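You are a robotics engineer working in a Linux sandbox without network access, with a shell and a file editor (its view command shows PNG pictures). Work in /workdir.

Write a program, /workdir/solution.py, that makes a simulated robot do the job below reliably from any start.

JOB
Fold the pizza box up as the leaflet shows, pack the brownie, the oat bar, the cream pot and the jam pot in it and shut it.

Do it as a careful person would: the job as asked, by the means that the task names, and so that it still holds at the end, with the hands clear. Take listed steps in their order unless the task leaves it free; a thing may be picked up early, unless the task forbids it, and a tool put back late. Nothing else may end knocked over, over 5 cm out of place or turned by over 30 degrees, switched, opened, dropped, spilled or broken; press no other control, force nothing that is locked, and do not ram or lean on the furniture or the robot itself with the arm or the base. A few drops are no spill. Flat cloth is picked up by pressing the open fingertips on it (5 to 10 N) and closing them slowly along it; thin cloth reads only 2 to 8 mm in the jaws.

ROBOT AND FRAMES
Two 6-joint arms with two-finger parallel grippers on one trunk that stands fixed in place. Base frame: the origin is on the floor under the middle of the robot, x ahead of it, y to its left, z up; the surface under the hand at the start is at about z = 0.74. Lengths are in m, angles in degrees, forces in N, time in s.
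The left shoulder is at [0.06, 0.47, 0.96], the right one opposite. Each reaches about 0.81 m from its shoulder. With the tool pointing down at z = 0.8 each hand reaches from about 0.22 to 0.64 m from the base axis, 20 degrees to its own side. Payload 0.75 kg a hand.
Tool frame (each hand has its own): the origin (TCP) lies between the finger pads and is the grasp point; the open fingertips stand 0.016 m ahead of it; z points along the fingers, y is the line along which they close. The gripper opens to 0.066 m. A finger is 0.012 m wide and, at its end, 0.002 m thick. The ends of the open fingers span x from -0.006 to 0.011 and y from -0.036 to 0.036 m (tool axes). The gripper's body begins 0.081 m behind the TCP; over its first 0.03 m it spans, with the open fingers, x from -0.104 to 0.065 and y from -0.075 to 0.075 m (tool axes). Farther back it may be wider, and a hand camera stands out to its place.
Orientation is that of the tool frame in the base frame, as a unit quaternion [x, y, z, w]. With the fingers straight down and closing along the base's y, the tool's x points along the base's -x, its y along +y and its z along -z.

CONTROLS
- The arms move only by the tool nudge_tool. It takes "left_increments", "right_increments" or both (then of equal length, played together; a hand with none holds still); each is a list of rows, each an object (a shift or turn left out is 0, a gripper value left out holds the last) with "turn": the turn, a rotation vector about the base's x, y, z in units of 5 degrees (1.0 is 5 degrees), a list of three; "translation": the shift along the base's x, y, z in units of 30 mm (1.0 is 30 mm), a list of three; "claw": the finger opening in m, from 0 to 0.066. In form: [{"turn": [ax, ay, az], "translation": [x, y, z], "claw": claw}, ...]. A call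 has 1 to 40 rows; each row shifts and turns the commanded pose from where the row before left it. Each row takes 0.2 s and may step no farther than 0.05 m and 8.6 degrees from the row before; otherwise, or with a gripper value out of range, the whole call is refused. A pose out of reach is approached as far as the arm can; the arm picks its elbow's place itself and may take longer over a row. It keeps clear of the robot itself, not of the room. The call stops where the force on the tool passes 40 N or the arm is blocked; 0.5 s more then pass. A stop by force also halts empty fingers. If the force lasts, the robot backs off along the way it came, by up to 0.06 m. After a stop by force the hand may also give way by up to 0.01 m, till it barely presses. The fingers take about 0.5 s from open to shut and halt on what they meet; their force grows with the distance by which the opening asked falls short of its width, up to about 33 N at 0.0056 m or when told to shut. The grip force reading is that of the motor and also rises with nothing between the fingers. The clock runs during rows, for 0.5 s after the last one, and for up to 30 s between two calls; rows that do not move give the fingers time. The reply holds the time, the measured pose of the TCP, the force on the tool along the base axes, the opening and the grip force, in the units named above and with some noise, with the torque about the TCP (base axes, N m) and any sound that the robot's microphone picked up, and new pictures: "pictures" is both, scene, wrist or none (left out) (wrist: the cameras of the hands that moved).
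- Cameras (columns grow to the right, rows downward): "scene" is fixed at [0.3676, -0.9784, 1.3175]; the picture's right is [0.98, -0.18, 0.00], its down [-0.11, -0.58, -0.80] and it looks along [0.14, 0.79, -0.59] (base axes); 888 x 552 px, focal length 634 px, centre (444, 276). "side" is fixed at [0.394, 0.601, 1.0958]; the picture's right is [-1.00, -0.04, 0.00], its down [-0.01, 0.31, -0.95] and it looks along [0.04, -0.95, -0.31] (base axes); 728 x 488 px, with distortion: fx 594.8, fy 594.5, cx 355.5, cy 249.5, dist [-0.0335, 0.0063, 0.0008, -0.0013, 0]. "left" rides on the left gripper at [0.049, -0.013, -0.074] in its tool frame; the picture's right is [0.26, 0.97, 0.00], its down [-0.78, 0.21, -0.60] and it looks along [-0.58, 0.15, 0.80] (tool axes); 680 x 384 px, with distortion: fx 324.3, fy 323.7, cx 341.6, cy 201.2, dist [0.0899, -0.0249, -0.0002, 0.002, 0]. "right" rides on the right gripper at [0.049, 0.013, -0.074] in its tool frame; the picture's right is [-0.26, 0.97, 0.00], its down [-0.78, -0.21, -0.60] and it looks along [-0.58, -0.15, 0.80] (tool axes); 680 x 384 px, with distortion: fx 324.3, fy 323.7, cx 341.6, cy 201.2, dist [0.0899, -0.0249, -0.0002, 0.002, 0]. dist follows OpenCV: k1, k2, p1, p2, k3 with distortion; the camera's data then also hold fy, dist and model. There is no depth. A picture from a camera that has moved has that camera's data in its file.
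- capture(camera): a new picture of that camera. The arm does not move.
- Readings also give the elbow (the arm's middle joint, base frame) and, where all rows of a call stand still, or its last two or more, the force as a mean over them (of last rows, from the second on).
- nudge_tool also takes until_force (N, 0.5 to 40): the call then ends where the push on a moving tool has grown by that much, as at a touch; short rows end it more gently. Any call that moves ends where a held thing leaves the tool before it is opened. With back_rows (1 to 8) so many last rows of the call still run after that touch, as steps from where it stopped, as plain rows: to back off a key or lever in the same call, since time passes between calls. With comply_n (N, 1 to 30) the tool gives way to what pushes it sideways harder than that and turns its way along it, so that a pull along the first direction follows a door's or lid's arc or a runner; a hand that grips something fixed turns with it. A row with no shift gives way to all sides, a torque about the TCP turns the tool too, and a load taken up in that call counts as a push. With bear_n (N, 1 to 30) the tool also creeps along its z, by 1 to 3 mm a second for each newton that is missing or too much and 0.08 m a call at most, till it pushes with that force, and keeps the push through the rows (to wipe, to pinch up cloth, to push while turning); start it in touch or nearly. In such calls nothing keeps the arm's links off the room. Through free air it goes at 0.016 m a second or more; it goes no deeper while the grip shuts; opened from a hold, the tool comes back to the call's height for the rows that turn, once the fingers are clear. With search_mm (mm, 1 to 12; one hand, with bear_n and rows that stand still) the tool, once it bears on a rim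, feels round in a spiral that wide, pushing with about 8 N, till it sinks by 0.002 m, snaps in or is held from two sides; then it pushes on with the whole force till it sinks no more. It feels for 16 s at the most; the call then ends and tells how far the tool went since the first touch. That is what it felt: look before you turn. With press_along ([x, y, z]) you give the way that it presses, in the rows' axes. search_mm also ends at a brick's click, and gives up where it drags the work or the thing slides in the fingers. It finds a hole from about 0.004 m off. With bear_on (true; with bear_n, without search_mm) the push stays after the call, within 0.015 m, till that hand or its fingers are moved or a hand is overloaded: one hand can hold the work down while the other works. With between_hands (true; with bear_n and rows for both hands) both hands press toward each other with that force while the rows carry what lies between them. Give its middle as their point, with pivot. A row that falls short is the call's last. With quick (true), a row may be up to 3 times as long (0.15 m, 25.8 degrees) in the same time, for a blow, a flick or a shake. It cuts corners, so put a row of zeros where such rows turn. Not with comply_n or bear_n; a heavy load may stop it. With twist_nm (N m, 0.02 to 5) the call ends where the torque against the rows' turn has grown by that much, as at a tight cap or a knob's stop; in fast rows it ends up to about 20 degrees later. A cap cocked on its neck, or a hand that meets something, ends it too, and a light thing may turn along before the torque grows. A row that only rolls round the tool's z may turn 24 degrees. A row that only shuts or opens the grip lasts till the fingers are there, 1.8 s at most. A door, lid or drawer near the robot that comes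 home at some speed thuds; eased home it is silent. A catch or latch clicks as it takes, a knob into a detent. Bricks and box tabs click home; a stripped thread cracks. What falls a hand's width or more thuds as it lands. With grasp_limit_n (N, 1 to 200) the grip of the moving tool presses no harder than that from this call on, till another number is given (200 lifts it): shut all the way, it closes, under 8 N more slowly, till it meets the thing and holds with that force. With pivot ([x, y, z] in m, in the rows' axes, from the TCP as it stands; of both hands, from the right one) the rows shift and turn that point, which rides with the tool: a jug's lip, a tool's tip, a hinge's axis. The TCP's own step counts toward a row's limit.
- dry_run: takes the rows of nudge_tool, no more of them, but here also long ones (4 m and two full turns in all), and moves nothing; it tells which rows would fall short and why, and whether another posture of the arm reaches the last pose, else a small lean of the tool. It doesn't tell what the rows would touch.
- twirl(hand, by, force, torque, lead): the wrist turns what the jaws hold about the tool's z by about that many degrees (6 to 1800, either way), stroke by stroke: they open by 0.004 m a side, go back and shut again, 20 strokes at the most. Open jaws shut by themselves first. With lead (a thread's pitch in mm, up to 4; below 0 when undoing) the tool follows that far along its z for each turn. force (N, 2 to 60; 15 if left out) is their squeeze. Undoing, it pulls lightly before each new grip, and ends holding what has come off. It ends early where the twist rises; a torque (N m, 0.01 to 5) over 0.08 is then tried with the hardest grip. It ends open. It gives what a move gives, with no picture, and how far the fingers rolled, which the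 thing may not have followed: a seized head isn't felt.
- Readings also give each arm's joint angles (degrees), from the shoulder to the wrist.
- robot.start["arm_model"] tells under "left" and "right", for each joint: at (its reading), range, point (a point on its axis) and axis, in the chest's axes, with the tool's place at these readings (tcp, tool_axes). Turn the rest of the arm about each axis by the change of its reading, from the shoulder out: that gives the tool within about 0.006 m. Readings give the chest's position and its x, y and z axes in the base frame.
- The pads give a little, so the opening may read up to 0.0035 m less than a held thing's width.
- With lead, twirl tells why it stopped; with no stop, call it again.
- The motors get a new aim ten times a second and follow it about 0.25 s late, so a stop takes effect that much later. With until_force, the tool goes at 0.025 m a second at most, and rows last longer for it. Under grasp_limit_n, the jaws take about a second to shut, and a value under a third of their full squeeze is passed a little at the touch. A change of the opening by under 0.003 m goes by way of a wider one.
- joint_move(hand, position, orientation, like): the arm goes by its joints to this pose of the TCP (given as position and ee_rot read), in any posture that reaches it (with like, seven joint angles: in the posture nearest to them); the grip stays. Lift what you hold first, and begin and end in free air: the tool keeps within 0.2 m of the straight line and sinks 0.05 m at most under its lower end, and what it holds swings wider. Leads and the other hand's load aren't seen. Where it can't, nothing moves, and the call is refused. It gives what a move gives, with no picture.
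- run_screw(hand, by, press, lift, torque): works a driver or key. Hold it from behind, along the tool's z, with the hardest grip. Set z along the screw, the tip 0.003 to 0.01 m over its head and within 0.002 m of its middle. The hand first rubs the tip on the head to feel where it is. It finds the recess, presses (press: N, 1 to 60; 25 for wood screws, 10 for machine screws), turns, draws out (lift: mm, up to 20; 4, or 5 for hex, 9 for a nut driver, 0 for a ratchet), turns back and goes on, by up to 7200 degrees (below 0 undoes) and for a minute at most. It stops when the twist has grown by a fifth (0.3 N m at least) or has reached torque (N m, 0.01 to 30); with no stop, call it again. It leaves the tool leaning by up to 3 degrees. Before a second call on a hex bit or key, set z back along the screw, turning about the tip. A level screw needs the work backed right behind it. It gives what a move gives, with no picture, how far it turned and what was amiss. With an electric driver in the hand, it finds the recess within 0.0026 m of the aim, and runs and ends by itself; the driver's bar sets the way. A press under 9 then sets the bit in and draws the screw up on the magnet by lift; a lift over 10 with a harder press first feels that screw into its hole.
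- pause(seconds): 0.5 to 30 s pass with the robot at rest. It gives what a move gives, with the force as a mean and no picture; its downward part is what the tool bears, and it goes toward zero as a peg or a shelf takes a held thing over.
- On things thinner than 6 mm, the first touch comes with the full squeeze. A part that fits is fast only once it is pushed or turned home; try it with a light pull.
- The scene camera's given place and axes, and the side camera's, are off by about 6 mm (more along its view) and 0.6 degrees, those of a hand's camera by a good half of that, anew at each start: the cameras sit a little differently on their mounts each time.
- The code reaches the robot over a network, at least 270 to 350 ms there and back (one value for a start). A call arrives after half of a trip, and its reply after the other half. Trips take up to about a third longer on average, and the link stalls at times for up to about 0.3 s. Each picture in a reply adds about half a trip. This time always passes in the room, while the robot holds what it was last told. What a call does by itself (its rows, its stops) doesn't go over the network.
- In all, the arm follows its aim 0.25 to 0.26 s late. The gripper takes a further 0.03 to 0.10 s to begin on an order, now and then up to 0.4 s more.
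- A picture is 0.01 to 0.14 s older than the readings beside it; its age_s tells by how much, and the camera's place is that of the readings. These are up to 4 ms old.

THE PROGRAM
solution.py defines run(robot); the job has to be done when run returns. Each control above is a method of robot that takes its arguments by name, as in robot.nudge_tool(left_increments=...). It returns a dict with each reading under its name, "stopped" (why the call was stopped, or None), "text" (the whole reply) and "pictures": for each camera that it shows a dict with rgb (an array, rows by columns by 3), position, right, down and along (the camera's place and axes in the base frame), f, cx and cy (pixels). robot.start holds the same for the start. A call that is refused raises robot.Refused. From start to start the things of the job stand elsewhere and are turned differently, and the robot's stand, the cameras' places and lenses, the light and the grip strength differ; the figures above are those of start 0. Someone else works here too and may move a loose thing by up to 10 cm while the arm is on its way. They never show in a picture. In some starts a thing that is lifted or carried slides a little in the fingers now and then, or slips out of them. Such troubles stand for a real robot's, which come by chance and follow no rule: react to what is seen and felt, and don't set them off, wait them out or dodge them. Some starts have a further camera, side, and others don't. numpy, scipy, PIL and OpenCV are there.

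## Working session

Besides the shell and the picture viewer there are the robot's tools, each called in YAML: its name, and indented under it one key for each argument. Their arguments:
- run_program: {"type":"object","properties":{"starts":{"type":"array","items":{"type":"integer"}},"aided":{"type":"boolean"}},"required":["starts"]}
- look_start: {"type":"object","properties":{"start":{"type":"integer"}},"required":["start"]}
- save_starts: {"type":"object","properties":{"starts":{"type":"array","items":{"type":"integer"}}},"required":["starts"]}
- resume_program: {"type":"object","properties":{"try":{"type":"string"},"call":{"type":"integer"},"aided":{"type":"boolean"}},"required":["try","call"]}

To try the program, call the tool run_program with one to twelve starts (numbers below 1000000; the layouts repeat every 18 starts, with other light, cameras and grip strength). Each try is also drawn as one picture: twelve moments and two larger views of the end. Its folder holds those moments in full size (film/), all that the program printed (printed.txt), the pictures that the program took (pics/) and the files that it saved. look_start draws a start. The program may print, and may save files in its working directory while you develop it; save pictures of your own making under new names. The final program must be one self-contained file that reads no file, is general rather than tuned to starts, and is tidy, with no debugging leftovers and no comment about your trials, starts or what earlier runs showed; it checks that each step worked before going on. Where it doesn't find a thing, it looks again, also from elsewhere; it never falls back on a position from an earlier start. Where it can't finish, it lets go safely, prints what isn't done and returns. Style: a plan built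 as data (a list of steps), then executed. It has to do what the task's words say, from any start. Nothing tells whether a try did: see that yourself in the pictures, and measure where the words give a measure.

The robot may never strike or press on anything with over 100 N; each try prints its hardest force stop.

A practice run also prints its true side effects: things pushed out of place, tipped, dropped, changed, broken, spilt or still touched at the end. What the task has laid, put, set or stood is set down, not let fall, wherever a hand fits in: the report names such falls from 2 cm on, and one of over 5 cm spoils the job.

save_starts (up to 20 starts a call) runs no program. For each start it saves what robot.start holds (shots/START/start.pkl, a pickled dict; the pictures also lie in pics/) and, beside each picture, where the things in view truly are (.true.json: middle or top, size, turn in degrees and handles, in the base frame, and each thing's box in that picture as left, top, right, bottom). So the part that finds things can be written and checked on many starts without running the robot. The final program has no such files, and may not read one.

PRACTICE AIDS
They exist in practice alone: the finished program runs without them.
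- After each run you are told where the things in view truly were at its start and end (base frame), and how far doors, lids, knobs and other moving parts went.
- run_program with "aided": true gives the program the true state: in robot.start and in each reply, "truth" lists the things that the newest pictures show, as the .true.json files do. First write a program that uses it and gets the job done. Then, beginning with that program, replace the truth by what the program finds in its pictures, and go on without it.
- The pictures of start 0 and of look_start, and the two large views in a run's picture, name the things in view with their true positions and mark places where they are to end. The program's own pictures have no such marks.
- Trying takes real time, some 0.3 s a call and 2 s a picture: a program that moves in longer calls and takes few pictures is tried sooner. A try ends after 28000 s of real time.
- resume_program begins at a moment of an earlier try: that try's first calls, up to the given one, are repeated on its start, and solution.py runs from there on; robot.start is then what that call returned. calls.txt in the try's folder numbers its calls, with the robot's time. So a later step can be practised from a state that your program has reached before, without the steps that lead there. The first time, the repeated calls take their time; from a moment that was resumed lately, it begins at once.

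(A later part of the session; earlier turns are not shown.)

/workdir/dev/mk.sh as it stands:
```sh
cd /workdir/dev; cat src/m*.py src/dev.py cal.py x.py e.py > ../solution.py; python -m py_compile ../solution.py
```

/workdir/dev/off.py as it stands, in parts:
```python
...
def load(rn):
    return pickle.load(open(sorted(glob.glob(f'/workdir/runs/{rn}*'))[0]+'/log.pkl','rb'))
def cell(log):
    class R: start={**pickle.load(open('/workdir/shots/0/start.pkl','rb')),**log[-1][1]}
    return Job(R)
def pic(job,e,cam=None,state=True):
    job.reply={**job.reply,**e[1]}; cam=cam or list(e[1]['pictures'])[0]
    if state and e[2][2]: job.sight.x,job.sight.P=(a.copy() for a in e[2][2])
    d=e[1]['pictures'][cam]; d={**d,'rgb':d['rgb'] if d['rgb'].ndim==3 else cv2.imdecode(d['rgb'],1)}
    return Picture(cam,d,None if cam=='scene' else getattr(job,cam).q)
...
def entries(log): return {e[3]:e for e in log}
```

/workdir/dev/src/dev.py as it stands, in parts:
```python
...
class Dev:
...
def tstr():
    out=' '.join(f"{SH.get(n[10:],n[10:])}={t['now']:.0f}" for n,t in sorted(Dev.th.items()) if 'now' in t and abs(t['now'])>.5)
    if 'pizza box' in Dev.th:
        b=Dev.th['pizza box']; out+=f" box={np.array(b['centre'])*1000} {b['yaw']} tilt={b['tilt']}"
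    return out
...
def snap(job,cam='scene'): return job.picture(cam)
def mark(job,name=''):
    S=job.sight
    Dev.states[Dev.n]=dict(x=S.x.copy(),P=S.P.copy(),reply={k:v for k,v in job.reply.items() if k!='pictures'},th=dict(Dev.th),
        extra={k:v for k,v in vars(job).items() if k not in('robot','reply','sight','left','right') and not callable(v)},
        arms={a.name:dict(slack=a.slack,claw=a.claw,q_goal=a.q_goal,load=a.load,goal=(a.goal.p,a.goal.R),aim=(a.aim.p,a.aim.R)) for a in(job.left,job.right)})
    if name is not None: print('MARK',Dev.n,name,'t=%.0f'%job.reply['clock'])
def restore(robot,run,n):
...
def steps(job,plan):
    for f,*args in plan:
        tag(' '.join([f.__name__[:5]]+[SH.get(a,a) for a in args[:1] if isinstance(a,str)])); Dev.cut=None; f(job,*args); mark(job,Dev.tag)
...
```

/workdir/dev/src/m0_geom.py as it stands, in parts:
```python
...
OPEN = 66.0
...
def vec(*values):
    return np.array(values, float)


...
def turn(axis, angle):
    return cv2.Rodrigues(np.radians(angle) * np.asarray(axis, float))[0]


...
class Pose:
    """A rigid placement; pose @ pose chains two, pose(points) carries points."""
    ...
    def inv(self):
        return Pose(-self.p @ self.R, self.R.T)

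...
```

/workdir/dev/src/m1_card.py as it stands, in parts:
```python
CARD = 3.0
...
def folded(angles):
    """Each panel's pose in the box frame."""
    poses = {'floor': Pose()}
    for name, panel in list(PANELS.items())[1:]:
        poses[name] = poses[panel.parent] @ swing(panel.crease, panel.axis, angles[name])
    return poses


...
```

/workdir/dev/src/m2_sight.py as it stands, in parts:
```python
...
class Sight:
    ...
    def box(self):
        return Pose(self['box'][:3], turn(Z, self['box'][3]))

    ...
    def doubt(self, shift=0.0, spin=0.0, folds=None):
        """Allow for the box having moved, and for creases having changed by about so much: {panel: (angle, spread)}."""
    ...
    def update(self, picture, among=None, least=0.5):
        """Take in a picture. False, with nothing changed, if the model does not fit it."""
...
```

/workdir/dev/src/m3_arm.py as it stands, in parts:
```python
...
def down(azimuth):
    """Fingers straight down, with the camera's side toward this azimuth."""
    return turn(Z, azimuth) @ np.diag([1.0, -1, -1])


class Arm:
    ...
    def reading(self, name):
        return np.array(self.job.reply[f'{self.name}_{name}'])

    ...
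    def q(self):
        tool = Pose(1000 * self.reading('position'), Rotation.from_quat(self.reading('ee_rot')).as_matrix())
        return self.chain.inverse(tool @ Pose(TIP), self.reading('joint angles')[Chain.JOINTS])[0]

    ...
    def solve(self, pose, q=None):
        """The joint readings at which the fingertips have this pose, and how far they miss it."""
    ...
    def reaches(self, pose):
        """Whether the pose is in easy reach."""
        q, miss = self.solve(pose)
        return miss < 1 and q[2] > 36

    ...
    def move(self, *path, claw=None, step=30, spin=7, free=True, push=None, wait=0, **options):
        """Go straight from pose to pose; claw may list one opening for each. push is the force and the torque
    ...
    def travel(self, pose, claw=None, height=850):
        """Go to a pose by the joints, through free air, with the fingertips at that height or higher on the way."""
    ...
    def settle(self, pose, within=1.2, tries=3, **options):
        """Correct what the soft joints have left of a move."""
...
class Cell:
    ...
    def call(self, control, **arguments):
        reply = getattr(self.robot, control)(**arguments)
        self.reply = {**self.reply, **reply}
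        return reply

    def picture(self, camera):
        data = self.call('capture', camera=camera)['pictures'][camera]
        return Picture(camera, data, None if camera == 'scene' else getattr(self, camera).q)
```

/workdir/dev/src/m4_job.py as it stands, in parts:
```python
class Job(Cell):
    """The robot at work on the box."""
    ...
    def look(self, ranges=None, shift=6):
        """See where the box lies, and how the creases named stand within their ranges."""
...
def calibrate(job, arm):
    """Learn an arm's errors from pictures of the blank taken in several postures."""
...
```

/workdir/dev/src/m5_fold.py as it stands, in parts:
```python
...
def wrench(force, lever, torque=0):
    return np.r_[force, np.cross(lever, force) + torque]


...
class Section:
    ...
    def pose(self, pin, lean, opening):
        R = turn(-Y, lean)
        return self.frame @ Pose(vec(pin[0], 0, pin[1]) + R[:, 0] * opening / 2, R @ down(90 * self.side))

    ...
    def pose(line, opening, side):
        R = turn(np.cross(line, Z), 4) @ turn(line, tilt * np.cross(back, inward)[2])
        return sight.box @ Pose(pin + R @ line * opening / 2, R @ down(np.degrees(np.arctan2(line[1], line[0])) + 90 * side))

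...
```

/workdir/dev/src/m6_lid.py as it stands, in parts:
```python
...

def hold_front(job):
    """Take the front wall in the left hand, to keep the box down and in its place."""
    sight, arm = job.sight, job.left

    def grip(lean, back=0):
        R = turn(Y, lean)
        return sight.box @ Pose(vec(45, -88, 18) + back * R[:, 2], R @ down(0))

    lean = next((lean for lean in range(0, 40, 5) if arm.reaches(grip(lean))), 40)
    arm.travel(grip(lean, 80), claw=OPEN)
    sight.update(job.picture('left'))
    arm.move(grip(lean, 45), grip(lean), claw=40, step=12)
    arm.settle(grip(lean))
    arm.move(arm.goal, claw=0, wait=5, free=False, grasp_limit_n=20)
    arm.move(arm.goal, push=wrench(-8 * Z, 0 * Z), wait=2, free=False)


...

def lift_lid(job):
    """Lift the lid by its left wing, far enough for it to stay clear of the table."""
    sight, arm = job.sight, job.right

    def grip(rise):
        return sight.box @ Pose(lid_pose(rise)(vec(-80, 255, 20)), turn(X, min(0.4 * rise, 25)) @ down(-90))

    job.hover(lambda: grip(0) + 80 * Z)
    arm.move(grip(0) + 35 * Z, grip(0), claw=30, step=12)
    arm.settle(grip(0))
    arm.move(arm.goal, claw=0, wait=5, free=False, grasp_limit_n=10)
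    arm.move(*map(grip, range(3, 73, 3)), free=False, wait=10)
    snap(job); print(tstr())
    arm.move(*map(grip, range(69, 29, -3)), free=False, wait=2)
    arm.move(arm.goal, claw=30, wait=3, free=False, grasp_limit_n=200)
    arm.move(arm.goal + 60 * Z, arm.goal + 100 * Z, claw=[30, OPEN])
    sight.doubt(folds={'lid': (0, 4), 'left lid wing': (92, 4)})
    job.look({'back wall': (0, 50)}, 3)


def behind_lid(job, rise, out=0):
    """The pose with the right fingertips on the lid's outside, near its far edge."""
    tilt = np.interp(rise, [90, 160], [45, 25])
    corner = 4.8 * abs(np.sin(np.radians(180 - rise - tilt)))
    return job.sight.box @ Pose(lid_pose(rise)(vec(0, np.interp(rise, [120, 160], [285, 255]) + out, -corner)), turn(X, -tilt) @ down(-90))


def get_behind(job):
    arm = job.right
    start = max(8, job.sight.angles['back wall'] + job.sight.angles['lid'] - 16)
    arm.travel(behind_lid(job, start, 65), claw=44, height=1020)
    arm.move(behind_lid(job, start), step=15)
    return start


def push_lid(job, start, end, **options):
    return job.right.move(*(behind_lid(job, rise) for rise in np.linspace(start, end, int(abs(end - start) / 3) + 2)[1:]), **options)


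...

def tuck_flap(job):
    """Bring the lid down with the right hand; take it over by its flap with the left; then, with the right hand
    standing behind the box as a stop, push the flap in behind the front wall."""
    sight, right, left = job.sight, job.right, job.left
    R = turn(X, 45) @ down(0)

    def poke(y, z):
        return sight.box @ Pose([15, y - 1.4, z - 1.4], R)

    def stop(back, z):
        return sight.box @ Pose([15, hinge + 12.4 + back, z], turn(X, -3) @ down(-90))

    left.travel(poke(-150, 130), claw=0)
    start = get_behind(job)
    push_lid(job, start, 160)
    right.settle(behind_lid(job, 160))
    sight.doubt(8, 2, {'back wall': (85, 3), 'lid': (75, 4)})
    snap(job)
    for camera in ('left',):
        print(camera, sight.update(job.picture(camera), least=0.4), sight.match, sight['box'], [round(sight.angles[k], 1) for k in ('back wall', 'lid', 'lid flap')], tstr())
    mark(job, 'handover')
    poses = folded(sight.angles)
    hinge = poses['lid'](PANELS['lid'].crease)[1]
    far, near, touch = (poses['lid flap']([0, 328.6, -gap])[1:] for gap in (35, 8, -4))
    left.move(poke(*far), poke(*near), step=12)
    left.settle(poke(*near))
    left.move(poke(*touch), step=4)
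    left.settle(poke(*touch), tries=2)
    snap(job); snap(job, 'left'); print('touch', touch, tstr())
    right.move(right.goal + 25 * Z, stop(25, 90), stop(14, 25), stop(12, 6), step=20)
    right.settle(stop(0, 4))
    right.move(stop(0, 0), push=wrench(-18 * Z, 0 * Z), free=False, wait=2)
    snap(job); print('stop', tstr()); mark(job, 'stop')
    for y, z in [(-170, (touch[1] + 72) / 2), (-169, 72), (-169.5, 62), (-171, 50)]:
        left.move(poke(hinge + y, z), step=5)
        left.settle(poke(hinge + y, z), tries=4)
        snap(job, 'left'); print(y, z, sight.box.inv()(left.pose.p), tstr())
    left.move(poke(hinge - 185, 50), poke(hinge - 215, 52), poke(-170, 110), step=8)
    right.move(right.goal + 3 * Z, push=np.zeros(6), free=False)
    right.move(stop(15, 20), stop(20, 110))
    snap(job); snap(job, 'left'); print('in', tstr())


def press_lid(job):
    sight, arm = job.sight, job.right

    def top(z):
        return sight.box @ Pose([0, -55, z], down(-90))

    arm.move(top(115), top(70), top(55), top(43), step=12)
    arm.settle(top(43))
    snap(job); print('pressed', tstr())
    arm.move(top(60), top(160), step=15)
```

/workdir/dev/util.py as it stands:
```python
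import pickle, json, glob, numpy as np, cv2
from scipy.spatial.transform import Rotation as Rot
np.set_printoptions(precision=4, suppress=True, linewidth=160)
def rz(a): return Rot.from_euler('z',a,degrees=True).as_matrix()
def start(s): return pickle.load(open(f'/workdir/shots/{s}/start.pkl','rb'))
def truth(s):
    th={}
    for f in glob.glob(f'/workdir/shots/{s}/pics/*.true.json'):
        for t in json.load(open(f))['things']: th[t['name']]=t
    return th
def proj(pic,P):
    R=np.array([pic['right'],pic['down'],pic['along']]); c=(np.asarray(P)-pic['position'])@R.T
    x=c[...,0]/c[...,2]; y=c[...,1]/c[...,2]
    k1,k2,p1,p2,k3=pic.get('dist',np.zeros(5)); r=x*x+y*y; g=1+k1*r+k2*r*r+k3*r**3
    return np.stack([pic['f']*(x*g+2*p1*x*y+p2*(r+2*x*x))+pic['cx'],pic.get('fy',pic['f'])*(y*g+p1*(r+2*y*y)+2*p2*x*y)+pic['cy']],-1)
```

resume_program:
  try: "068_start0"
  call: 505
  aided: true

```text
start 0: the program ran to its end; ended at 1342 s after 176 calls; force stops 1, the hardest at 42 N; side effects: snack box lid is still touched; picture: runs/074_start0/film.png
truly, at the start (base frame, m): pizza box middle [0.462, -0.25, 0.741], turned 169.0 degrees; brownie middle [0.557, 0.09, 0.757], turned -98.0 degrees; pizza box inside top [0.462, -0.252, 0.743], turned 169.0 degrees; oat bar middle [0.535, 0.0, 0.755], turned -15.0 degrees; cream pot middle [0.449, 0.113, 0.755], turned -102.0 degrees; jam pot middle [0.431, 0.025, 0.755], turned -102.0 degrees; pizza box right side middle [0.356, -0.23, 0.741], turned to 0.0 degrees (shut 90.0, open 0.0); pizza box right front ear middle [0.378, -0.116, 0.741], turned to -0.0 degrees (shut 90.0, open 0.0); pizza box front wall middle [0.484, -0.139, 0.741], turned to -0.0 degrees (shut 90.0, open 0.0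); pizza box wall top middle [0.488, -0.114, 0.741], turned to 0.0 degrees (shut 90.0, open 0.0); pizza box right back ear middle [0.335, -0.34, 0.741], turned to 0.0 degrees (shut 90.0, open 0.0); pizza box back wall middle [0.441, -0.361, 0.741], turned to -0.0 degrees (shut 90.0, open 0.0); pizza box inner wall middle [0.493, -0.09, 0.741], turned to 0.0 degrees (shut 90.0, open 0.0); snack tray middle [0.494, 0.057, 0.742], turned -102.0 degrees; pizza box left side middle [0.569, -0.27, 0.741], turned to 0.0 degrees (shut 90.0, open 0.0); pizza box left front ear middle [0.59, -0.157, 0.741], turned to -0.0 degrees (shut 90.0, open 0.0)
truly, at the end (base frame, m): pizza box middle [0.42, -0.084, 0.741], turned 165.0 degrees; brownie middle [0.568, 0.117, 0.757], turned -101.0 degrees; pizza box inside top [0.419, -0.086, 0.743], turned 165.0 degrees; oat bar middle [0.541, 0.028, 0.755], turned -18.0 degrees; cream pot middle [0.462, 0.145, 0.755], turned -105.0 degrees; jam pot middle [0.439, 0.059, 0.755], turned -105.0 degrees; pizza box lid middle [0.411, -0.118, 0.84], turned to 61.9 degrees (shut 90.0, open 0.0); pizza box lid flap middle [0.432, -0.039, 0.9], turned to 28.6 degrees (shut 90.0, open 0.0); pizza box wall top middle [0.442, 0.001, 0.785], turned to 84.2 degrees (shut 90.0, open 0.0); pizza box left lid wing middle [0.493, -0.127, 0.829], turned to 90.6 degrees (shut 90.0, open 0.0); pizza box front wall middle [0.443, 0.004, 0.763], turned to 89.3 degrees (shut 90.0, open 0.0); pizza box inner wall middle [0.441, -0.003, 0.764], turned to 94.8 degrees (shut 90.0, open 0.0); pizza box right lid wing middle [0.337, -0.086, 0.829], turned to 98.7 degrees (shut 90.0, open 0.0); pizza box right front ear middle [0.385, 0.016, 0.763], turned to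 89.5 degrees (shut 90.0, open 0.0); snack tray middle [0.504, 0.088, 0.742], turned -105.0 degrees; pizza box left side middle [0.503, -0.107, 0.763], turned to 89.2 degrees (shut 90.0, open 0.0)
truly, parts that move: pizza box right side turns from 90 (shut) to 0 (open) degrees: 0 at the start, 0 to 90.1 on the way, 89.9 at the end; pizza box right front ear turns from 90 (shut) to 0 (open) degrees: -0 at the start, -0 to 90.1 on the way, 89.5 at the end; pizza box front wall turns from 90 (shut) to 0 (open) degrees: -0 at the start, -0 to 90.6 on the way, 89.3 at the end; pizza box wall top turns from 90 (shut) to 0 (open) degrees: 0 at the start, 0 to 98.5 on the way, 84.2 at the end; pizza box right back ear turns from 90 (shut) to 0 (open) degrees: 0 at the start, 0 to 148.1 on the way, 87.8 at the end; pizza box back wall turns from 90 (shut) to 0 (open) degrees: -0 at the start, -0.5 to 90.6 on the way, 90.6 at the end; pizza box inner wall turns from 90 (shut) to 0 (open) degrees: 0 at the start, 0 to 108.3 on the way, 94.8 at the end; pizza box left side turns from 90 (shut) to 0 (open) degrees: 0 at the start, 0 to 90.5 on the way, 89.2 at the end
599 hold_ t=1176
FW=90 IW=98 LBE=88 LFE=90 LW=90 LS=89 lid=10 LF=72 RBE=88 RFE=90 RW=99 RS=90 WT=83 box=[ 414. -167.  742.] 168.0 tilt=0
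  see 613 lift_  BW=22/-0 lid=1/10 box=[ 414. -171.  168.] e=[ 0.8 -3.3] t=1206
MARK 613 lift_ t=1206
FW=90 IW=98 LBE=88 LFE=90 LW=91 LS=89 lid=34 LF=72 RBE=88 RFE=90 RW=99 RS=90 WT=83 box=[ 413. -168.  742.] 168.0 tilt=0
  see 622 raise  BW=46/-0 box=[ 414. -171.  168.] e=[-0.2 -3. ] t=1236
MARK 622 raise t=1236
MARK 625 let_g t=1246
MARK 627 raised t=1246
left True (np.float64(1.0), np.int64(32)) [ 417.9 -141.3  740.4  168.3] [np.float64(83.3), np.float64(75.0), np.float64(74.2)] BW=91 FW=89 IW=96 LBE=90 LFE=90 LW=91 LS=89 lid=57 LF=72 RBE=90 RFE=90 RW=99 RS=90 WT=83 box=[ 421. -119.  741.] 168.0 tilt=0
MARK 636 handover t=1268
touch [-74.7  91.6] BW=90 FW=89 IW=96 LBE=90 LFE=90 LW=91 LS=89 lid=55 LF=100 RBE=90 RFE=90 RW=99 RS=90 WT=83 box=[ 423. -120.  741.] 168.0 tilt=0
stop BW=75 FW=89 IW=96 LBE=89 LFE=90 LW=91 LS=89 lid=41 LF=72 RBE=88 RFE=90 RW=99 RS=90 WT=83 box=[ 422. -119.  741.] 168.0 tilt=0
MARK 649 stop t=1286
-170 81.81471055782 [ 15.4 -74.6  80.6] BW=75 FW=89 IW=96 LBE=89 LFE=90 LW=91 LS=89 lid=41 LF=72 RBE=88 RFE=90 RW=99 RS=90 WT=83 box=[ 422. -119.  741.] 168.0 tilt=0
-169 72 [ 16.1 -73.9  70.6] BW=75 FW=89 IW=96 LBE=89 LFE=90 LW=91 LS=89 lid=41 LF=72 RBE=88 RFE=90 RW=99 RS=90 WT=83 box=[ 422. -119.  741.] 168.0 tilt=0
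-169.5 62 [ 15.7 -74.1  59.8] BW=75 FW=89 IW=96 LBE=89 LFE=90 LW=91 LS=89 lid=41 LF=72 RBE=88 RFE=90 RW=99 RS=90 WT=83 box=[ 422. -119.  741.] 168.0 tilt=0
-171 50 [ 14.7 -76.   48. ] BW=75 FW=89 IW=96 LBE=88 LFE=90 LW=91 LS=89 lid=41 LF=72 RBE=88 RFE=90 RW=99 RS=90 WT=83 box=[ 422. -119.  741.] 168.0 tilt=0
in BW=55 FW=89 IW=96 LBE=88 LFE=90 LW=91 LS=89 lid=32 LF=72 RBE=88 RFE=90 RW=99 RS=90 WT=83 box=[422. -85. 741.] 165.0 tilt=0
MARK 669 tuck_ t=1309
pressed BW=91 FW=90 IW=95 LBE=88 LFE=90 LW=91 LS=89 lid=88 LF=6 RBE=88 RFE=90 RW=99 RS=90 WT=84 box=[422. -85. 741.] 165.0 tilt=0
MARK 675 press t=1323
BW=91 FW=89 IW=95 LBE=88 LFE=90 LW=91 LS=89 lid=62 LF=29 RBE=88 RFE=90 RW=99 RS=90 WT=84 box=[420. -85. 741.] 165.0 tilt=0
BW=91 FW=89 IW=95 LBE=88 LFE=90 LW=91 LS=89 lid=62 LF=29 RBE=88 RFE=90 RW=99 RS=90 WT=84 box=[420. -85. 741.] 165.0 tilt=0
BW=91 FW=89 IW=95 LBE=88 LFE=90 LW=91 LS=89 lid=62 LF=29 RBE=88 RFE=90 RW=99 RS=90 WT=84 box=[420. -84. 741.] 165.0 tilt=0
END BW=91 FW=89 IW=95 LBE=88 LFE=90 LW=91 LS=89 lid=62 LF=29 RBE=88 RFE=90 RW=99 RS=90 WT=84 box=[420. -84. 741.] 165.0 tilt=0
```

```bash
cd /workdir/dev; head -c 2500 ../runs/074*/printed.txt; python v.py 74 3 600 626:s:220,100,640,430 635:s:220,100,640,430 636:l 641-646:l 641-649:s:220,100,640,430 650-669:l
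```

```text
  see 529 fold LF  LF=32/32 box=[ 423. -343.  197.] e=[0.3 0.8] t=1014
  see 543 fold LF  LF=74/72 box=[ 421. -342.  196.] e=[0.2 0.4] t=1046
MARK 543 fold LF t=1046
  see 557 fold_ RBE  RS=89/90 RBE=88/88 box=[ 416. -343.  196.] e=[ 0.5 -0.6] t=1076
MARK 557 fold_ RBE t=1076
  see 571 fold_ LBE  LS=89/89 LBE=89/89 box=[ 415. -338.  194.] e=[0.3 0.9] t=1112
MARK 571 fold_ LBE t=1112
  see 581 keep_  RS=90/90 box=[ 413. -169.  168.] e=[0.1 1.1] t=1136
MARK 581 keep_ t=1136
MARK 599 hold_ t=1176
FW=90 IW=98 LBE=88 LFE=90 LW=90 LS=89 lid=10 LF=72 RBE=88 RFE=90 RW=99 RS=90 WT=83 box=[ 414. -167.  742.] 168.0 tilt=0
  see 613 lift_  BW=22/-0 lid=1/10 box=[ 414. -171.  168.] e=[ 0.8 -3.3] t=1206
MARK 613 lift_ t=1206
FW=90 IW=98 LBE=88 LFE=90 LW=91 LS=89 lid=34 LF=72 RBE=88 RFE=90 RW=99 RS=90 WT=83 box=[ 413. -168.  742.] 168.0 tilt=0
  see 622 raise  BW=46/-0 box=[ 414. -171.  168.] e=[-0.2 -3. ] t=1236
MARK 622 raise t=1236
MARK 625 let_g t=1246
MARK 627 raised t=1246
left True (np.float64(1.0), np.int64(32)) [ 417.9 -141.3  740.4  168.3] [np.float64(83.3), np.float64(75.0), np.float64(74.2)] BW=91 FW=89 IW=96 LBE=90 LFE=90 LW=91 LS=89 lid=57 LF=72 RBE=90 RFE=90 RW=99 RS=90 WT=83 box=[ 421. -119.  741.] 168.0 tilt=0
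MARK 636 handover t=1268
touch [-74.7  91.6] BW=90 FW=89 IW=96 LBE=90 LFE=90 LW=91 LS=89 lid=55 LF=100 RBE=90 RFE=90 RW=99 RS=90 WT=83 box=[ 423. -120.  741.] 168.0 tilt=0
stop BW=75 FW=89 IW=96 LBE=89 LFE=90 LW=91 LS=89 lid=41 LF=72 RBE=88 RFE=90 RW=99 RS=90 WT=83 box=[ 422. -119.  741.] 168.0 tilt=0
MARK 649 stop t=1286
-170 81.81471055782 [ 15.4 -74.6  80.6] BW=75 FW=89 IW=96 LBE=89 LFE=90 LW=91 LS=89 lid=41 LF=72 RBE=88 RFE=90 RW=99 RS=90 WT=83 box=[ 422. -119.  741.] 168.0 tilt=0
-169 72 [ 16.1 -73.9  70.6] BW=75 FW=89 IW=96 LBE=89 LFE=90 LW=91 LS=89 lid=41 LF=72 RBE=88 RFE=90 RW=99 RS=90 WT=83 box=[ 422. -119.  741.] 168.0 tilt=0
-169.5 62 [ 15.7 -74.1  59.8] BW=75 FW=89 IW=96 LBE=89 LFE=90 LW=91 LS=89 lid=41 LF=72 RBE=88 RFE=90 RW=99 RS=90 WT=83 box=[ 422. -119.  741.] 168.0 tilt=0
-171 50 [ 14.7 -76.   48. ] BW=75 FW=89 IW=96 LBE=88 LFE=90 LW=91 LS=89 lid=41 LF=72 RBE=88 RFE=90 RW=99 RS=90 WT=83 box=[ 422. -119.  741.] 168.0 tilt=0
in BW=55 FW=89 IW=96 LBE=88 LFE=90 LW=91 LS=89 lid=32 LF=72 RBE=88 RFE=90 RW=99 RS=90 WT=83 box=[422. -85. 741.] 165.0 tilt=0
MARK 669 tuck_ t=1309
pressed BW=91 FW=90 IW=95 LBE=88 LFE=90 LW=91 LS=89 lid=88 LF=6 RBE=88 RFE=90 RW=99 RS=90 WT=84 box=[422. -85. 741.] 165.0 tilt=0
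MARK 675 press t=1323
BW=91 FW=89 IW
```

View /workdir/dev/a.png

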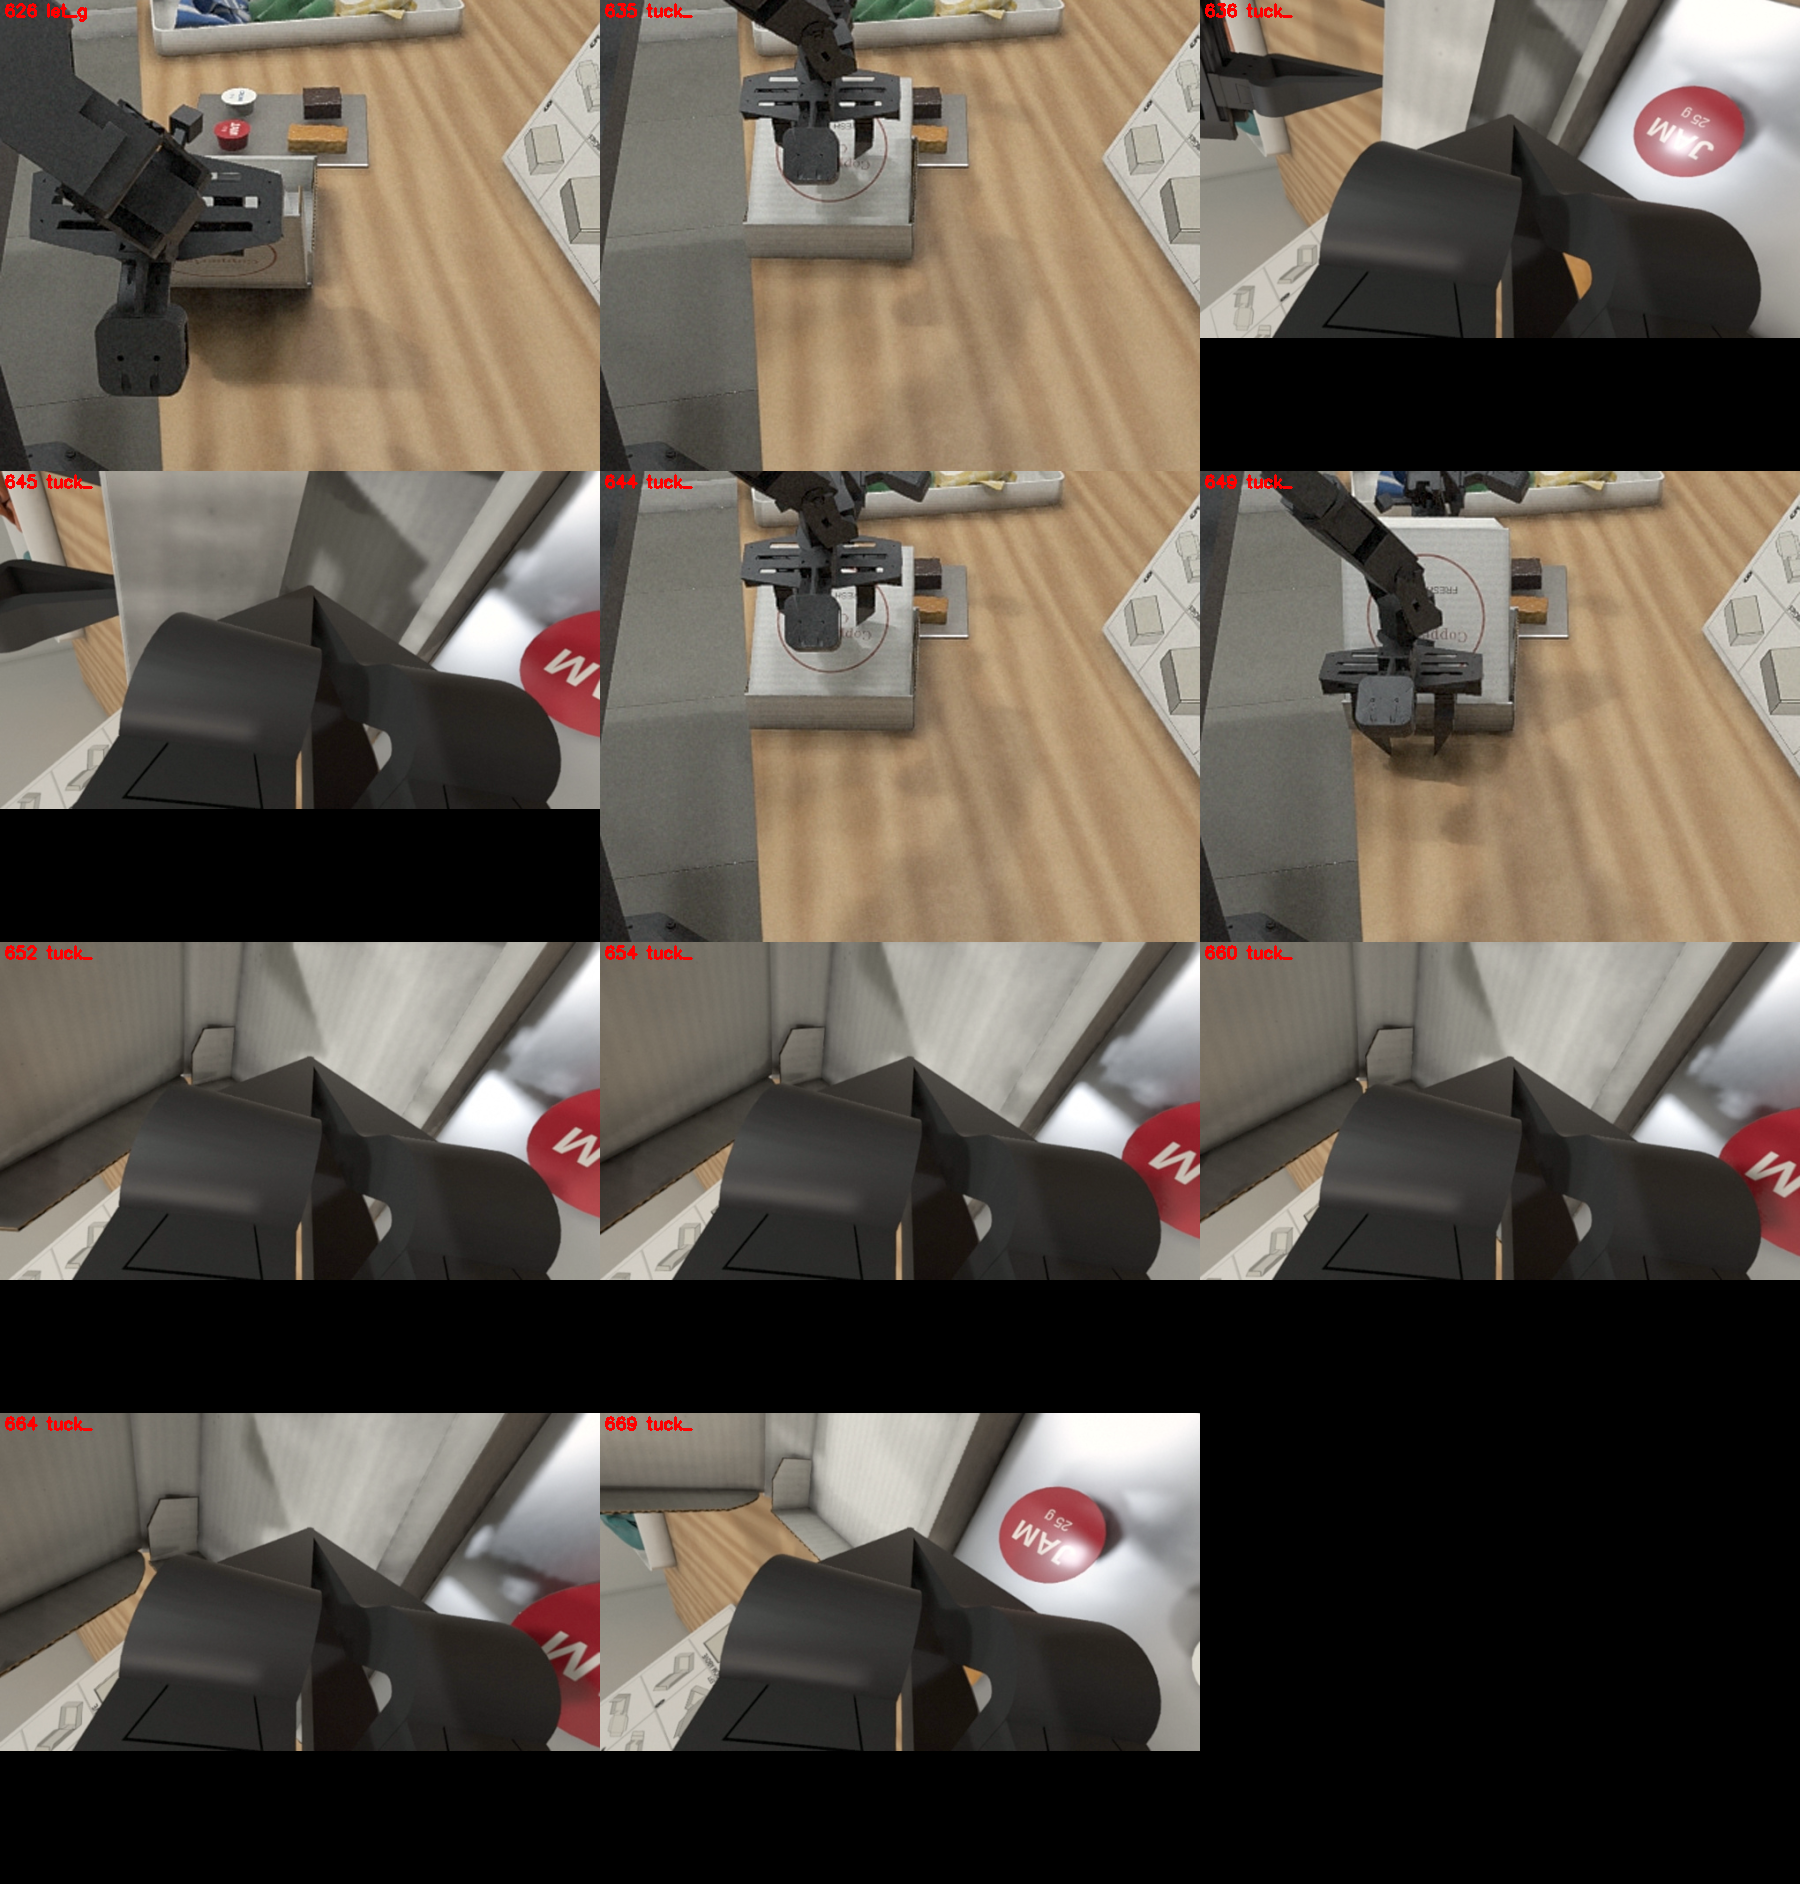

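```bash
cd /workdir/dev; cat > t12.py <<'E'
from off import *
import json
log=load('074'); job=cell(log); E=entries(log); pic(job,E[626]); S=job.sight
for st in [(410,-205,180),(410,-205,190),(410,-205,200),(410,-225,195),(360,-205,190)]:
    S.x[S.index['box'][[0,1,3]]]=st
    R=turn(X,45)@down(0)
    print(st,[job.left.solve(S.box@Pose([10,y,z],R))[0][2:].round() for y,z in((-75,72),(-75,50),(-95,25))], job.right.solve(S.box@Pose([-80,255,20],down(-90)))[0].round(),job.right.solve(behind_lid(job,8,65))[0].round())
for s in range(18):
    t={k['name']:k for k in json.load(open(f'/workdir/shots/{s}/pics/000_scene.true.json'))['things']} if 0 else None
    d=json.load(open(f'/workdir/shots/{s}/pics/000_scene.true.json')); d=d if isinstance(d,list) else d[list(d)[-1]]
    t={k['name']:k for k in d}
    for c in ('left','right'):
        d=json.load(open(f'/workdir/shots/{s}/pics/000_{c}.true.json')); d=d if isinstance(d,list) else d[list(d)[-1]]
        t.update({k['name']:k for k in d})
    if s==0: print([t[k] for k in ('brownie','oat bar','jam pot','snack tray')]); print(t.keys())
    if 'snack tray' not in t: print(s,'no tray',list(t)); continue
    T=Pose(np.array(t['snack tray']['centre'])*1000,turn(Z,t['snack tray']['yaw']))
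    g=np.mgrid[-95:96:5,-115:116:5,0:1].reshape(3,-1).T; P=T(g)
    out=[]
    for n,sym in (('brownie',90),('oat bar',180),('jam pot',30),('cream pot',30)):
        if n not in t: out.append(None); continue
        c=np.array(t[n]['centre'])*1000; c[2]=752
        out.append(next((tilt for tilt in range(0,50,10) if any(job.left.reaches(Pose(c,turn(Z,t[n]['yaw']+a)@turn(Y,tilt)@down(0))) for a in range(0,360,sym))),None))
    print(s,T.p.round(),'ymin x<430',P[P[:,0]<430,1].min().round() if (P[:,0]<430).any() else None,'x<520',P[P[:,0]<520,1].min().round(),'xmin',P[:,0].min().round(),out,[ (k,np.round(np.array(v['centre'])*1000)[:2]) for k,v in t.items() if 'leaf' in k or 'stand' in k])
E
python t12.py
```

```text
(410, -205, 180) [array([53., 39., 40., 27.]), array([53., 41., 39., 24.]), array([60., 48., 35., 15.])] [  2.  33. 100.  -2.  48.  92.] [-34.  39. 102.  36.  73.  33.]
(410, -205, 190) [array([62., 35., 29., 39.]), array([62., 37., 27., 35.]), array([69., 48., 23., 23.])] [ 4. 39. 88. -2. 54. 84.] [-27.  49.  81.  33.  84.  38.]
(410, -205, 200) [array([67., 18., 20., 64.]), array([67., 21., 18., 61.]), array([74., 34., 13., 46.])] [ 6. 46. 74. -2. 60. 77.] [-21.  61.  55.  30.  97.  43.]
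(410, -225, 195) [array([57., 23., 27., 56.]), array([57., 25., 25., 53.]), array([65., 36., 19., 41.])] [ 3. 42. 81. -2. 57. 78.] [-26.  56.  66.  30.  92.  40.]
(360, -205, 190) [array([73., 37., 22., 38.]), array([73., 42., 20., 33.]), array([79., 58., 17., 16.])] [  4.  32. 102.  -2.  47.  84.] [-30.  43.  94.  32.  79.  32.]
[{'name': 'brownie', 'centre': [0.557, 0.09, 0.757], 'size': [0.052, 0.052, 0.024], 'yaw': -98.0, 'tilt': 0, 'foot_top_z': [0.745, 0.769], 'box': [639, 87, 717, 133]}, {'name': 'oat bar', 'centre': [0.535, 0.0, 0.755], 'size': [0.075, 0.04, 0.02], 'yaw': -15.0, 'tilt': 0, 'foot_top_z': [0.745, 0.765], 'box': [554, 82, 622, 124]}, {'name': 'jam pot', 'centre': [0.431, 0.025, 0.755], 'size': [0.045, 0.045, 0.021], 'yaw': -102.0, 'tilt': 0, 'foot_top_z': [0.745, 0.766], 'box': [598, -11, 677, 31]}, {'name': 'snack tray', 'centre': [0.494, 0.057, 0.742], 'size': [0.19, 0.23, 0.005], 'yaw': -102.0, 'tilt': 0, 'foot_top_z': [0.74, 0.745], 'box': [523, -12, 719, 128]}]
dict_keys(['pizza box', 'brownie', 'pizza box inside', 'oat bar', 'cream pot', 'jam pot', 'pizza box right side', 'pizza box right front ear', 'pizza box front wall', 'pizza box wall top', 'pizza box right back ear', 'pizza box back wall', 'pizza box inner wall', 'snack tray', 'pizza box left side', 'pizza box left front ear'])
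0 [494.  57. 742.] ymin x<430 -26.0 x<520 -45.0 xmin 362.0 [20, 30, 0, 0] []
1 [518. 107. 742.] ymin x<430 68.0 x<520 -42.0 xmin 372.0 [20, 20, 0, 0] []
2 [450. 153. 742.] ymin x<430 25.0 x<520 4.0 xmin 305.0 [0, 0, 0, 0] []
3 no tray ['pizza box', 'brownie', 'pizza box inside', 'oat bar', 'cream pot', 'jam pot', 'pizza box right side', 'pizza box front wall', 'pizza box right front ear', 'pizza box wall top', 'pizza box back wall', 'pizza box right back ear', 'pizza box inner wall', 'pizza box left side', 'pizza box left front ear', 'pizza box left back ear']
4 [450. 190. 742.] ymin x<430 97.0 x<520 87.0 xmin 326.0 [0, 0, 0, 0] []
5 [487. 195. 742.] ymin x<430 80.0 x<520 80.0 xmin 392.0 [0, 0, 0, 0] []
6 [495.  60. 742.] ymin x<430 -52.0 x<520 -56.0 xmin 394.0 [0, 10, 30, 10] []
7 [460. 240. 742.] ymin x<430 147.0 x<520 142.0 xmin 340.0 [0, 0, 0, 0] []
8 no tray ['pizza box', 'brownie', 'pizza box inside', 'oat bar', 'cream pot', 'jam pot', 'pizza box right front ear', 'pizza box front wall', 'pizza box right side', 'pizza box wall top', 'pizza box inner wall', 'pizza box left front ear', 'pizza box left side', 'pizza box right back ear', 'pizza box back wall', 'pizza box left back ear']
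9 [412. 126. 742.] ymin x<430 8.0 x<520 2.0 xmin 305.0 [0, 0, 0, 0] []
10 [490. 145. 742.] ymin x<430 47.0 x<520 8.0 xmin 358.0 [0, 0, 10, 0] []
11 [440. 130. 742.] ymin x<430 15.0 x<520 0.0 xmin 326.0 [0, 0, 0, 0] []
12 [384. 211. 742.] ymin x<430 97.0 x<520 85.0 xmin 245.0 [0, 0, 0, 0] []
13 [419. 282. 742.] ymin x<430 175.0 x<520 150.0 xmin 276.0 [0, 0, 0, 0] []
14 no tray ['pizza box', 'brownie', 'pizza box inside', 'oat bar', 'cream pot', 'jam pot', 'pizza box front wall', 'pizza box left side', 'pizza box wall top', 'pizza box left front ear', 'pizza box inner wall', 'pizza box right side', 'pizza box right front ear', 'pizza box back wall', 'pizza box left back ear', 'pizza box right back ear']
15 no tray ['pizza box', 'brownie', 'pizza box inside', 'oat bar', 'cream pot', 'jam pot', 'pizza box back wall', 'pizza box right side', 'pizza box left side', 'pizza box front wall', 'pizza box wall top', 'pizza box right back ear', 'pizza box left back ear', 'pizza box right front ear', 'pizza box left front ear', 'pizza box inner wall']
16 [483. 265. 742.] ymin x<430 160.0 x<520 139.0 xmin 365.0 [0, 0, 0, 0] []
17 [515. 138. 742.] ymin x<430 56.0 x<520 41.0 xmin 387.0 [0, 0, 10, 20] []
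```

```bash
cd /workdir/dev; python - <<'E'
p='src/m6_lid.py'; s=open(p).read()
a=s.index('def hold_front'); b=s.index('def lift_lid')
s=s[:a]+'''def poke(job, y, z):
    """The pose with the tips of the left hand's shut fingers here, coming from in front of the box."""
    return job.sight.box @ Pose([10, y - 1.4, z - 1.4], turn(X, 45) @ down(0))


def park(arm):
    arm.travel(Pose([300, 330 if arm.name == 'left' else -560, 1000], down(180)), claw=OPEN)


def hold_front(job):
    """Press on the front wall with the left hand, to keep the box down and in its place."""
    arm = job.left
    arm.travel(poke(job, -130, 110), claw=OPEN)
    job.sight.doubt(2, 0.5)
    job.sight.update(job.picture('left'))
    arm.move(poke(job, -100, 75), poke(job, -81, 54), claw=0, step=10)
    arm.settle(poke(job, -81, 52))
    arm.move(poke(job, -81, 46), push=wrench(-13 * Z, 0 * Z), wait=2, free=False)


def let_go(job):
    arm = job.left
    arm.move(arm.goal + 4 * Z, push=np.zeros(6), free=False, wait=1)
    arm.move(arm.goal + 20 * Z, poke(job, -150, 130), step=15)
    park(arm)


'''+s[b:]
a=s.index('def tuck_flap'); b=s.index('def press_lid')
s=s[:a]+'''def tuck_flap(job):
    """Bring the lid down with the right hand; take it over by its flap with the left; then, with the right hand
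    standing behind the box as a stop, push the flap in behind the front wall."""
    sight, right, left = job.sight, job.right, job.left
    poses = folded({**sight.angles, 'back wall': 88, 'lid': 72})
    far, near, touch = (poses['lid flap']([0, 327, -gap])[1:] for gap in (28, 8, -3))

    def stop(back, z):
        return sight.box @ Pose([0, 105.4 + back, z], turn(X, -3) @ down(-90))

    left.travel(poke(job, -130, 110), claw=OPEN)
    sight.doubt(3, 0.7)
    sight.update(job.picture('left'))
    left.move(poke(job, -125, 70), poke(job, -105, 34), poke(job, -96, 28), claw=0, step=12)
    left.settle(poke(job, -94, 28))
    start = get_behind(job)
    push_lid(job, start, 160)
    right.settle(behind_lid(job, 160))
    snap(job); print('down', tstr()); mark(job, 'handover')
    left.move(poke(job, -118, 45), poke(job, -122, far[1] - 10), poke(job, *far), poke(job, *near), step=12)
    left.settle(poke(job, *near))
    left.move(poke(job, *touch), step=4)
    left.settle(poke(job, *touch), tries=2)
    snap(job); snap(job, 'left'); print('touch', touch, sight.box.inv()(left.pose.p), tstr())
    right.move(right.goal + 25 * Z, stop(30, 95), stop(20, 25), stop(16, 6), step=20)
    snap(job); print('off', tstr())
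    right.settle(stop(0, 4))
    right.move(stop(0, 0), push=wrench(-18 * Z, 0 * Z), free=False, wait=2)
    snap(job); print('stop', tstr()); mark(job, 'stop')
    for y, z in [(-77, (touch[1] + 72) / 2), (-75.5, 72), (-76, 62), (-77.5, 50)]:
        left.move(poke(job, y, z), step=5)
        left.settle(poke(job, y, z), tries=4)
        snap(job, 'left'); print(y, z, sight.box.inv()(left.pose.p), tstr())
    left.move(poke(job, -92, 50), poke(job, -120, 52), poke(job, -150, 110), step=8)
    right.move(right.goal + 3 * Z, push=np.zeros(6), free=False)
    right.move(stop(15, 20), stop(20, 110))
    left.move(left.goal, claw=OPEN, wait=2)
    snap(job); snap(job, 'left'); print('in', tstr())


'''+s[b:]
open(p,'w').write(s)
open('src/m7_pack.py','w').write('''

class Snack:
    """A thing to pack: its size, the turn that leaves it looking the same, and its spot in the box (x, y, azimuth)."""

    def __init__(self, name, size, symmetry, spot):
        self.name, self.size, self.symmetry, self.spot = name, vec(*size), symmetry, spot
        self.pose, self.base = None, 5


def snacks():
    return [Snack('brownie', (52, 52, 24), 90, (-24, 45, 90)), Snack('oat bar', (75, 40, 20), 180, (-30, -33, 90)),
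            Snack('jam pot', (45, 45, 21), 30, (30, -46, 90)), Snack('cream pot', (45, 45, 21), 30, (46, 27, 0))]


def grip_at(place, azimuth, tilt):
    """The pose that holds a snack standing at this place, with the hand leaning toward its camera's side."""
    return Pose(place + 7 * Z, turn(Z, azimuth) @ turn(Y, tilt) @ down(0))


def choose_grips(arm, snack, place, azimuths):
    """The most upright poses in which an arm can take a snack and set it down at a place."""
    yaw = np.degrees(np.arctan2(*snack.pose.R[1::-1, 0]))
    for tilt in (0, 10, 20, 30):
        takes = [grip_at(snack.pose.p, yaw + change, tilt) for change in range(0, 360, snack.symmetry)]
        leaves = [grip_at(place, azimuth, tilt) for azimuth in azimuths]
        takes, leaves = ([pose for pose in poses if arm.reaches(pose) and arm.reaches(pose + 60 * Z)] for poses in (takes, leaves))
        if takes and leaves:
            return [min(poses, key=lambda pose: abs(arm.solve(pose)[0][5])) for poses in (takes, leaves)]
    return None


def above(grip):
    return grip + 78 * Z + 15 * grip.R[:, 0] + -25 * grip.R[:, 2] * [1, 1, 0]


def carry(job, arm, snack, place, azimuths, clear):
    take, leave = choose_grips(arm, snack, place, azimuths)
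    arm.travel(above(take), claw=OPEN)
    snap(job, arm.name); print(snack.name, 'tilt', np.degrees(np.arccos(-take.R[2, 2])).round(), 'q6', arm.q[5].round())
    arm.move(take + 45 * Z, take + 28 * Z, step=15)
    arm.settle(take + 28 * Z)
    arm.move(take, step=8)
    arm.settle(take, tries=2)
    arm.move(arm.goal, claw=0, free=False, wait=6, grasp_limit_n=4)
    snap(job, arm.name); print('  held', arm.width, arm.reading('finger_force'), take.inv()(arm.pose.p))
    height = job.sight.box.p[2] + clear
    arm.move(Pose([*take.p[:2], height], take.R), step=12)
    arm.travel(Pose([*leave.p[:2], height], leave.R), height=0)
    arm.settle(Pose([*leave.p[:2], height], leave.R), 2)
    arm.move(leave + 10 * Z, step=10)
    arm.settle(leave + 8 * Z, tries=2)
    arm.move(leave, step=3, wait=1)
    arm.settle(leave, tries=1)
    print('  down', arm.width, arm.reading('finger_force'), leave.inv()(arm.pose.p))
    arm.move(arm.goal, claw=min(OPEN, snack.size[1] + 9), free=False, wait=4, grasp_limit_n=200)
    arm.move(arm.goal + 30 * Z, arm.goal + 60 * Z, above(leave), claw=[arm.claw, arm.claw, OPEN], step=15)
    snap(job, arm.name); t = Dev.th[snack.name]; print('  set', np.array(t['centre']) * 1000 - place, t['yaw'], t['tilt'], 't=%.0f' % job.reply['clock'])


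def locate(job, snack):
    t = Dev.th[snack.name]
    snack.pose = Pose([*(1000 * np.array(t['centre'][:2])), job.sight.box.p[2] + snack.base], turn(Z, t['yaw']))


def pack(job, snack):
    box = job.sight.box
    relay = vec(max(job.edge + 45, 320), -56, box.p[2])
    locate(job, snack)
    carry(job, job.left, snack, relay, [120, 90, 150], 45)
    job.left.travel(Pose([330, 230, 950], down(150)))
    snack.base = 0
    locate(job, snack)
    carry(job, job.right, snack, box([*snack.spot[:2], CARD]), job.sight['box'][3] + snack.spot[2] + vec(0, 180), 66)
''')
E
cat > e.py <<'E'
def main(robot):
    if robot.start['clock']>1:
        job=restore(robot,'074_start0',581); arm=job.right
        job.station=vec(410,-205,185); steps(job,[(keep_station,)])
        park(arm); calibrate(job,job.left)
        steps(job,[(hold_front,),(lift_lid,),(raise_lid,),(let_go,)])
        job.look(); mark(job,'raised')
        for s in snacks(): steps(job,[(pack,s)])
        job.look(); mark(job,'packed')
        steps(job,[(tuck_flap,),(press_lid,)])
        for k in range(3):
            snap(job); print(tstr()); job.call('pause',seconds=5)
        return
    job=Job(robot); Dev.th={t['name']:t for t in robot.start['truth']}
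    steps(job,[(survey,)]); park(job.right); calibrate(job,job.left); arm=job.left
    for spot in ([400,150,1050],[400,30,1000],[380,250,1000]):
        arm.travel(Pose(spot,down(180))); snap(job,'left')
    snap(job); arm.travel(Pose([330,230,950],down(150))); snap(job)
    for s in snacks():
        if s.name not in Dev.th: print('no',s.name); continue
        locate(job,s); g=choose_grips(arm,s,vec(380,-56,740),[120,90,150])
        if not g: print('no grip',s.name); continue
        arm.travel(above(g[0])); snap(job,'left')
    mark(job,'end')
E
sh mk.sh
```

```text
(no output)
```

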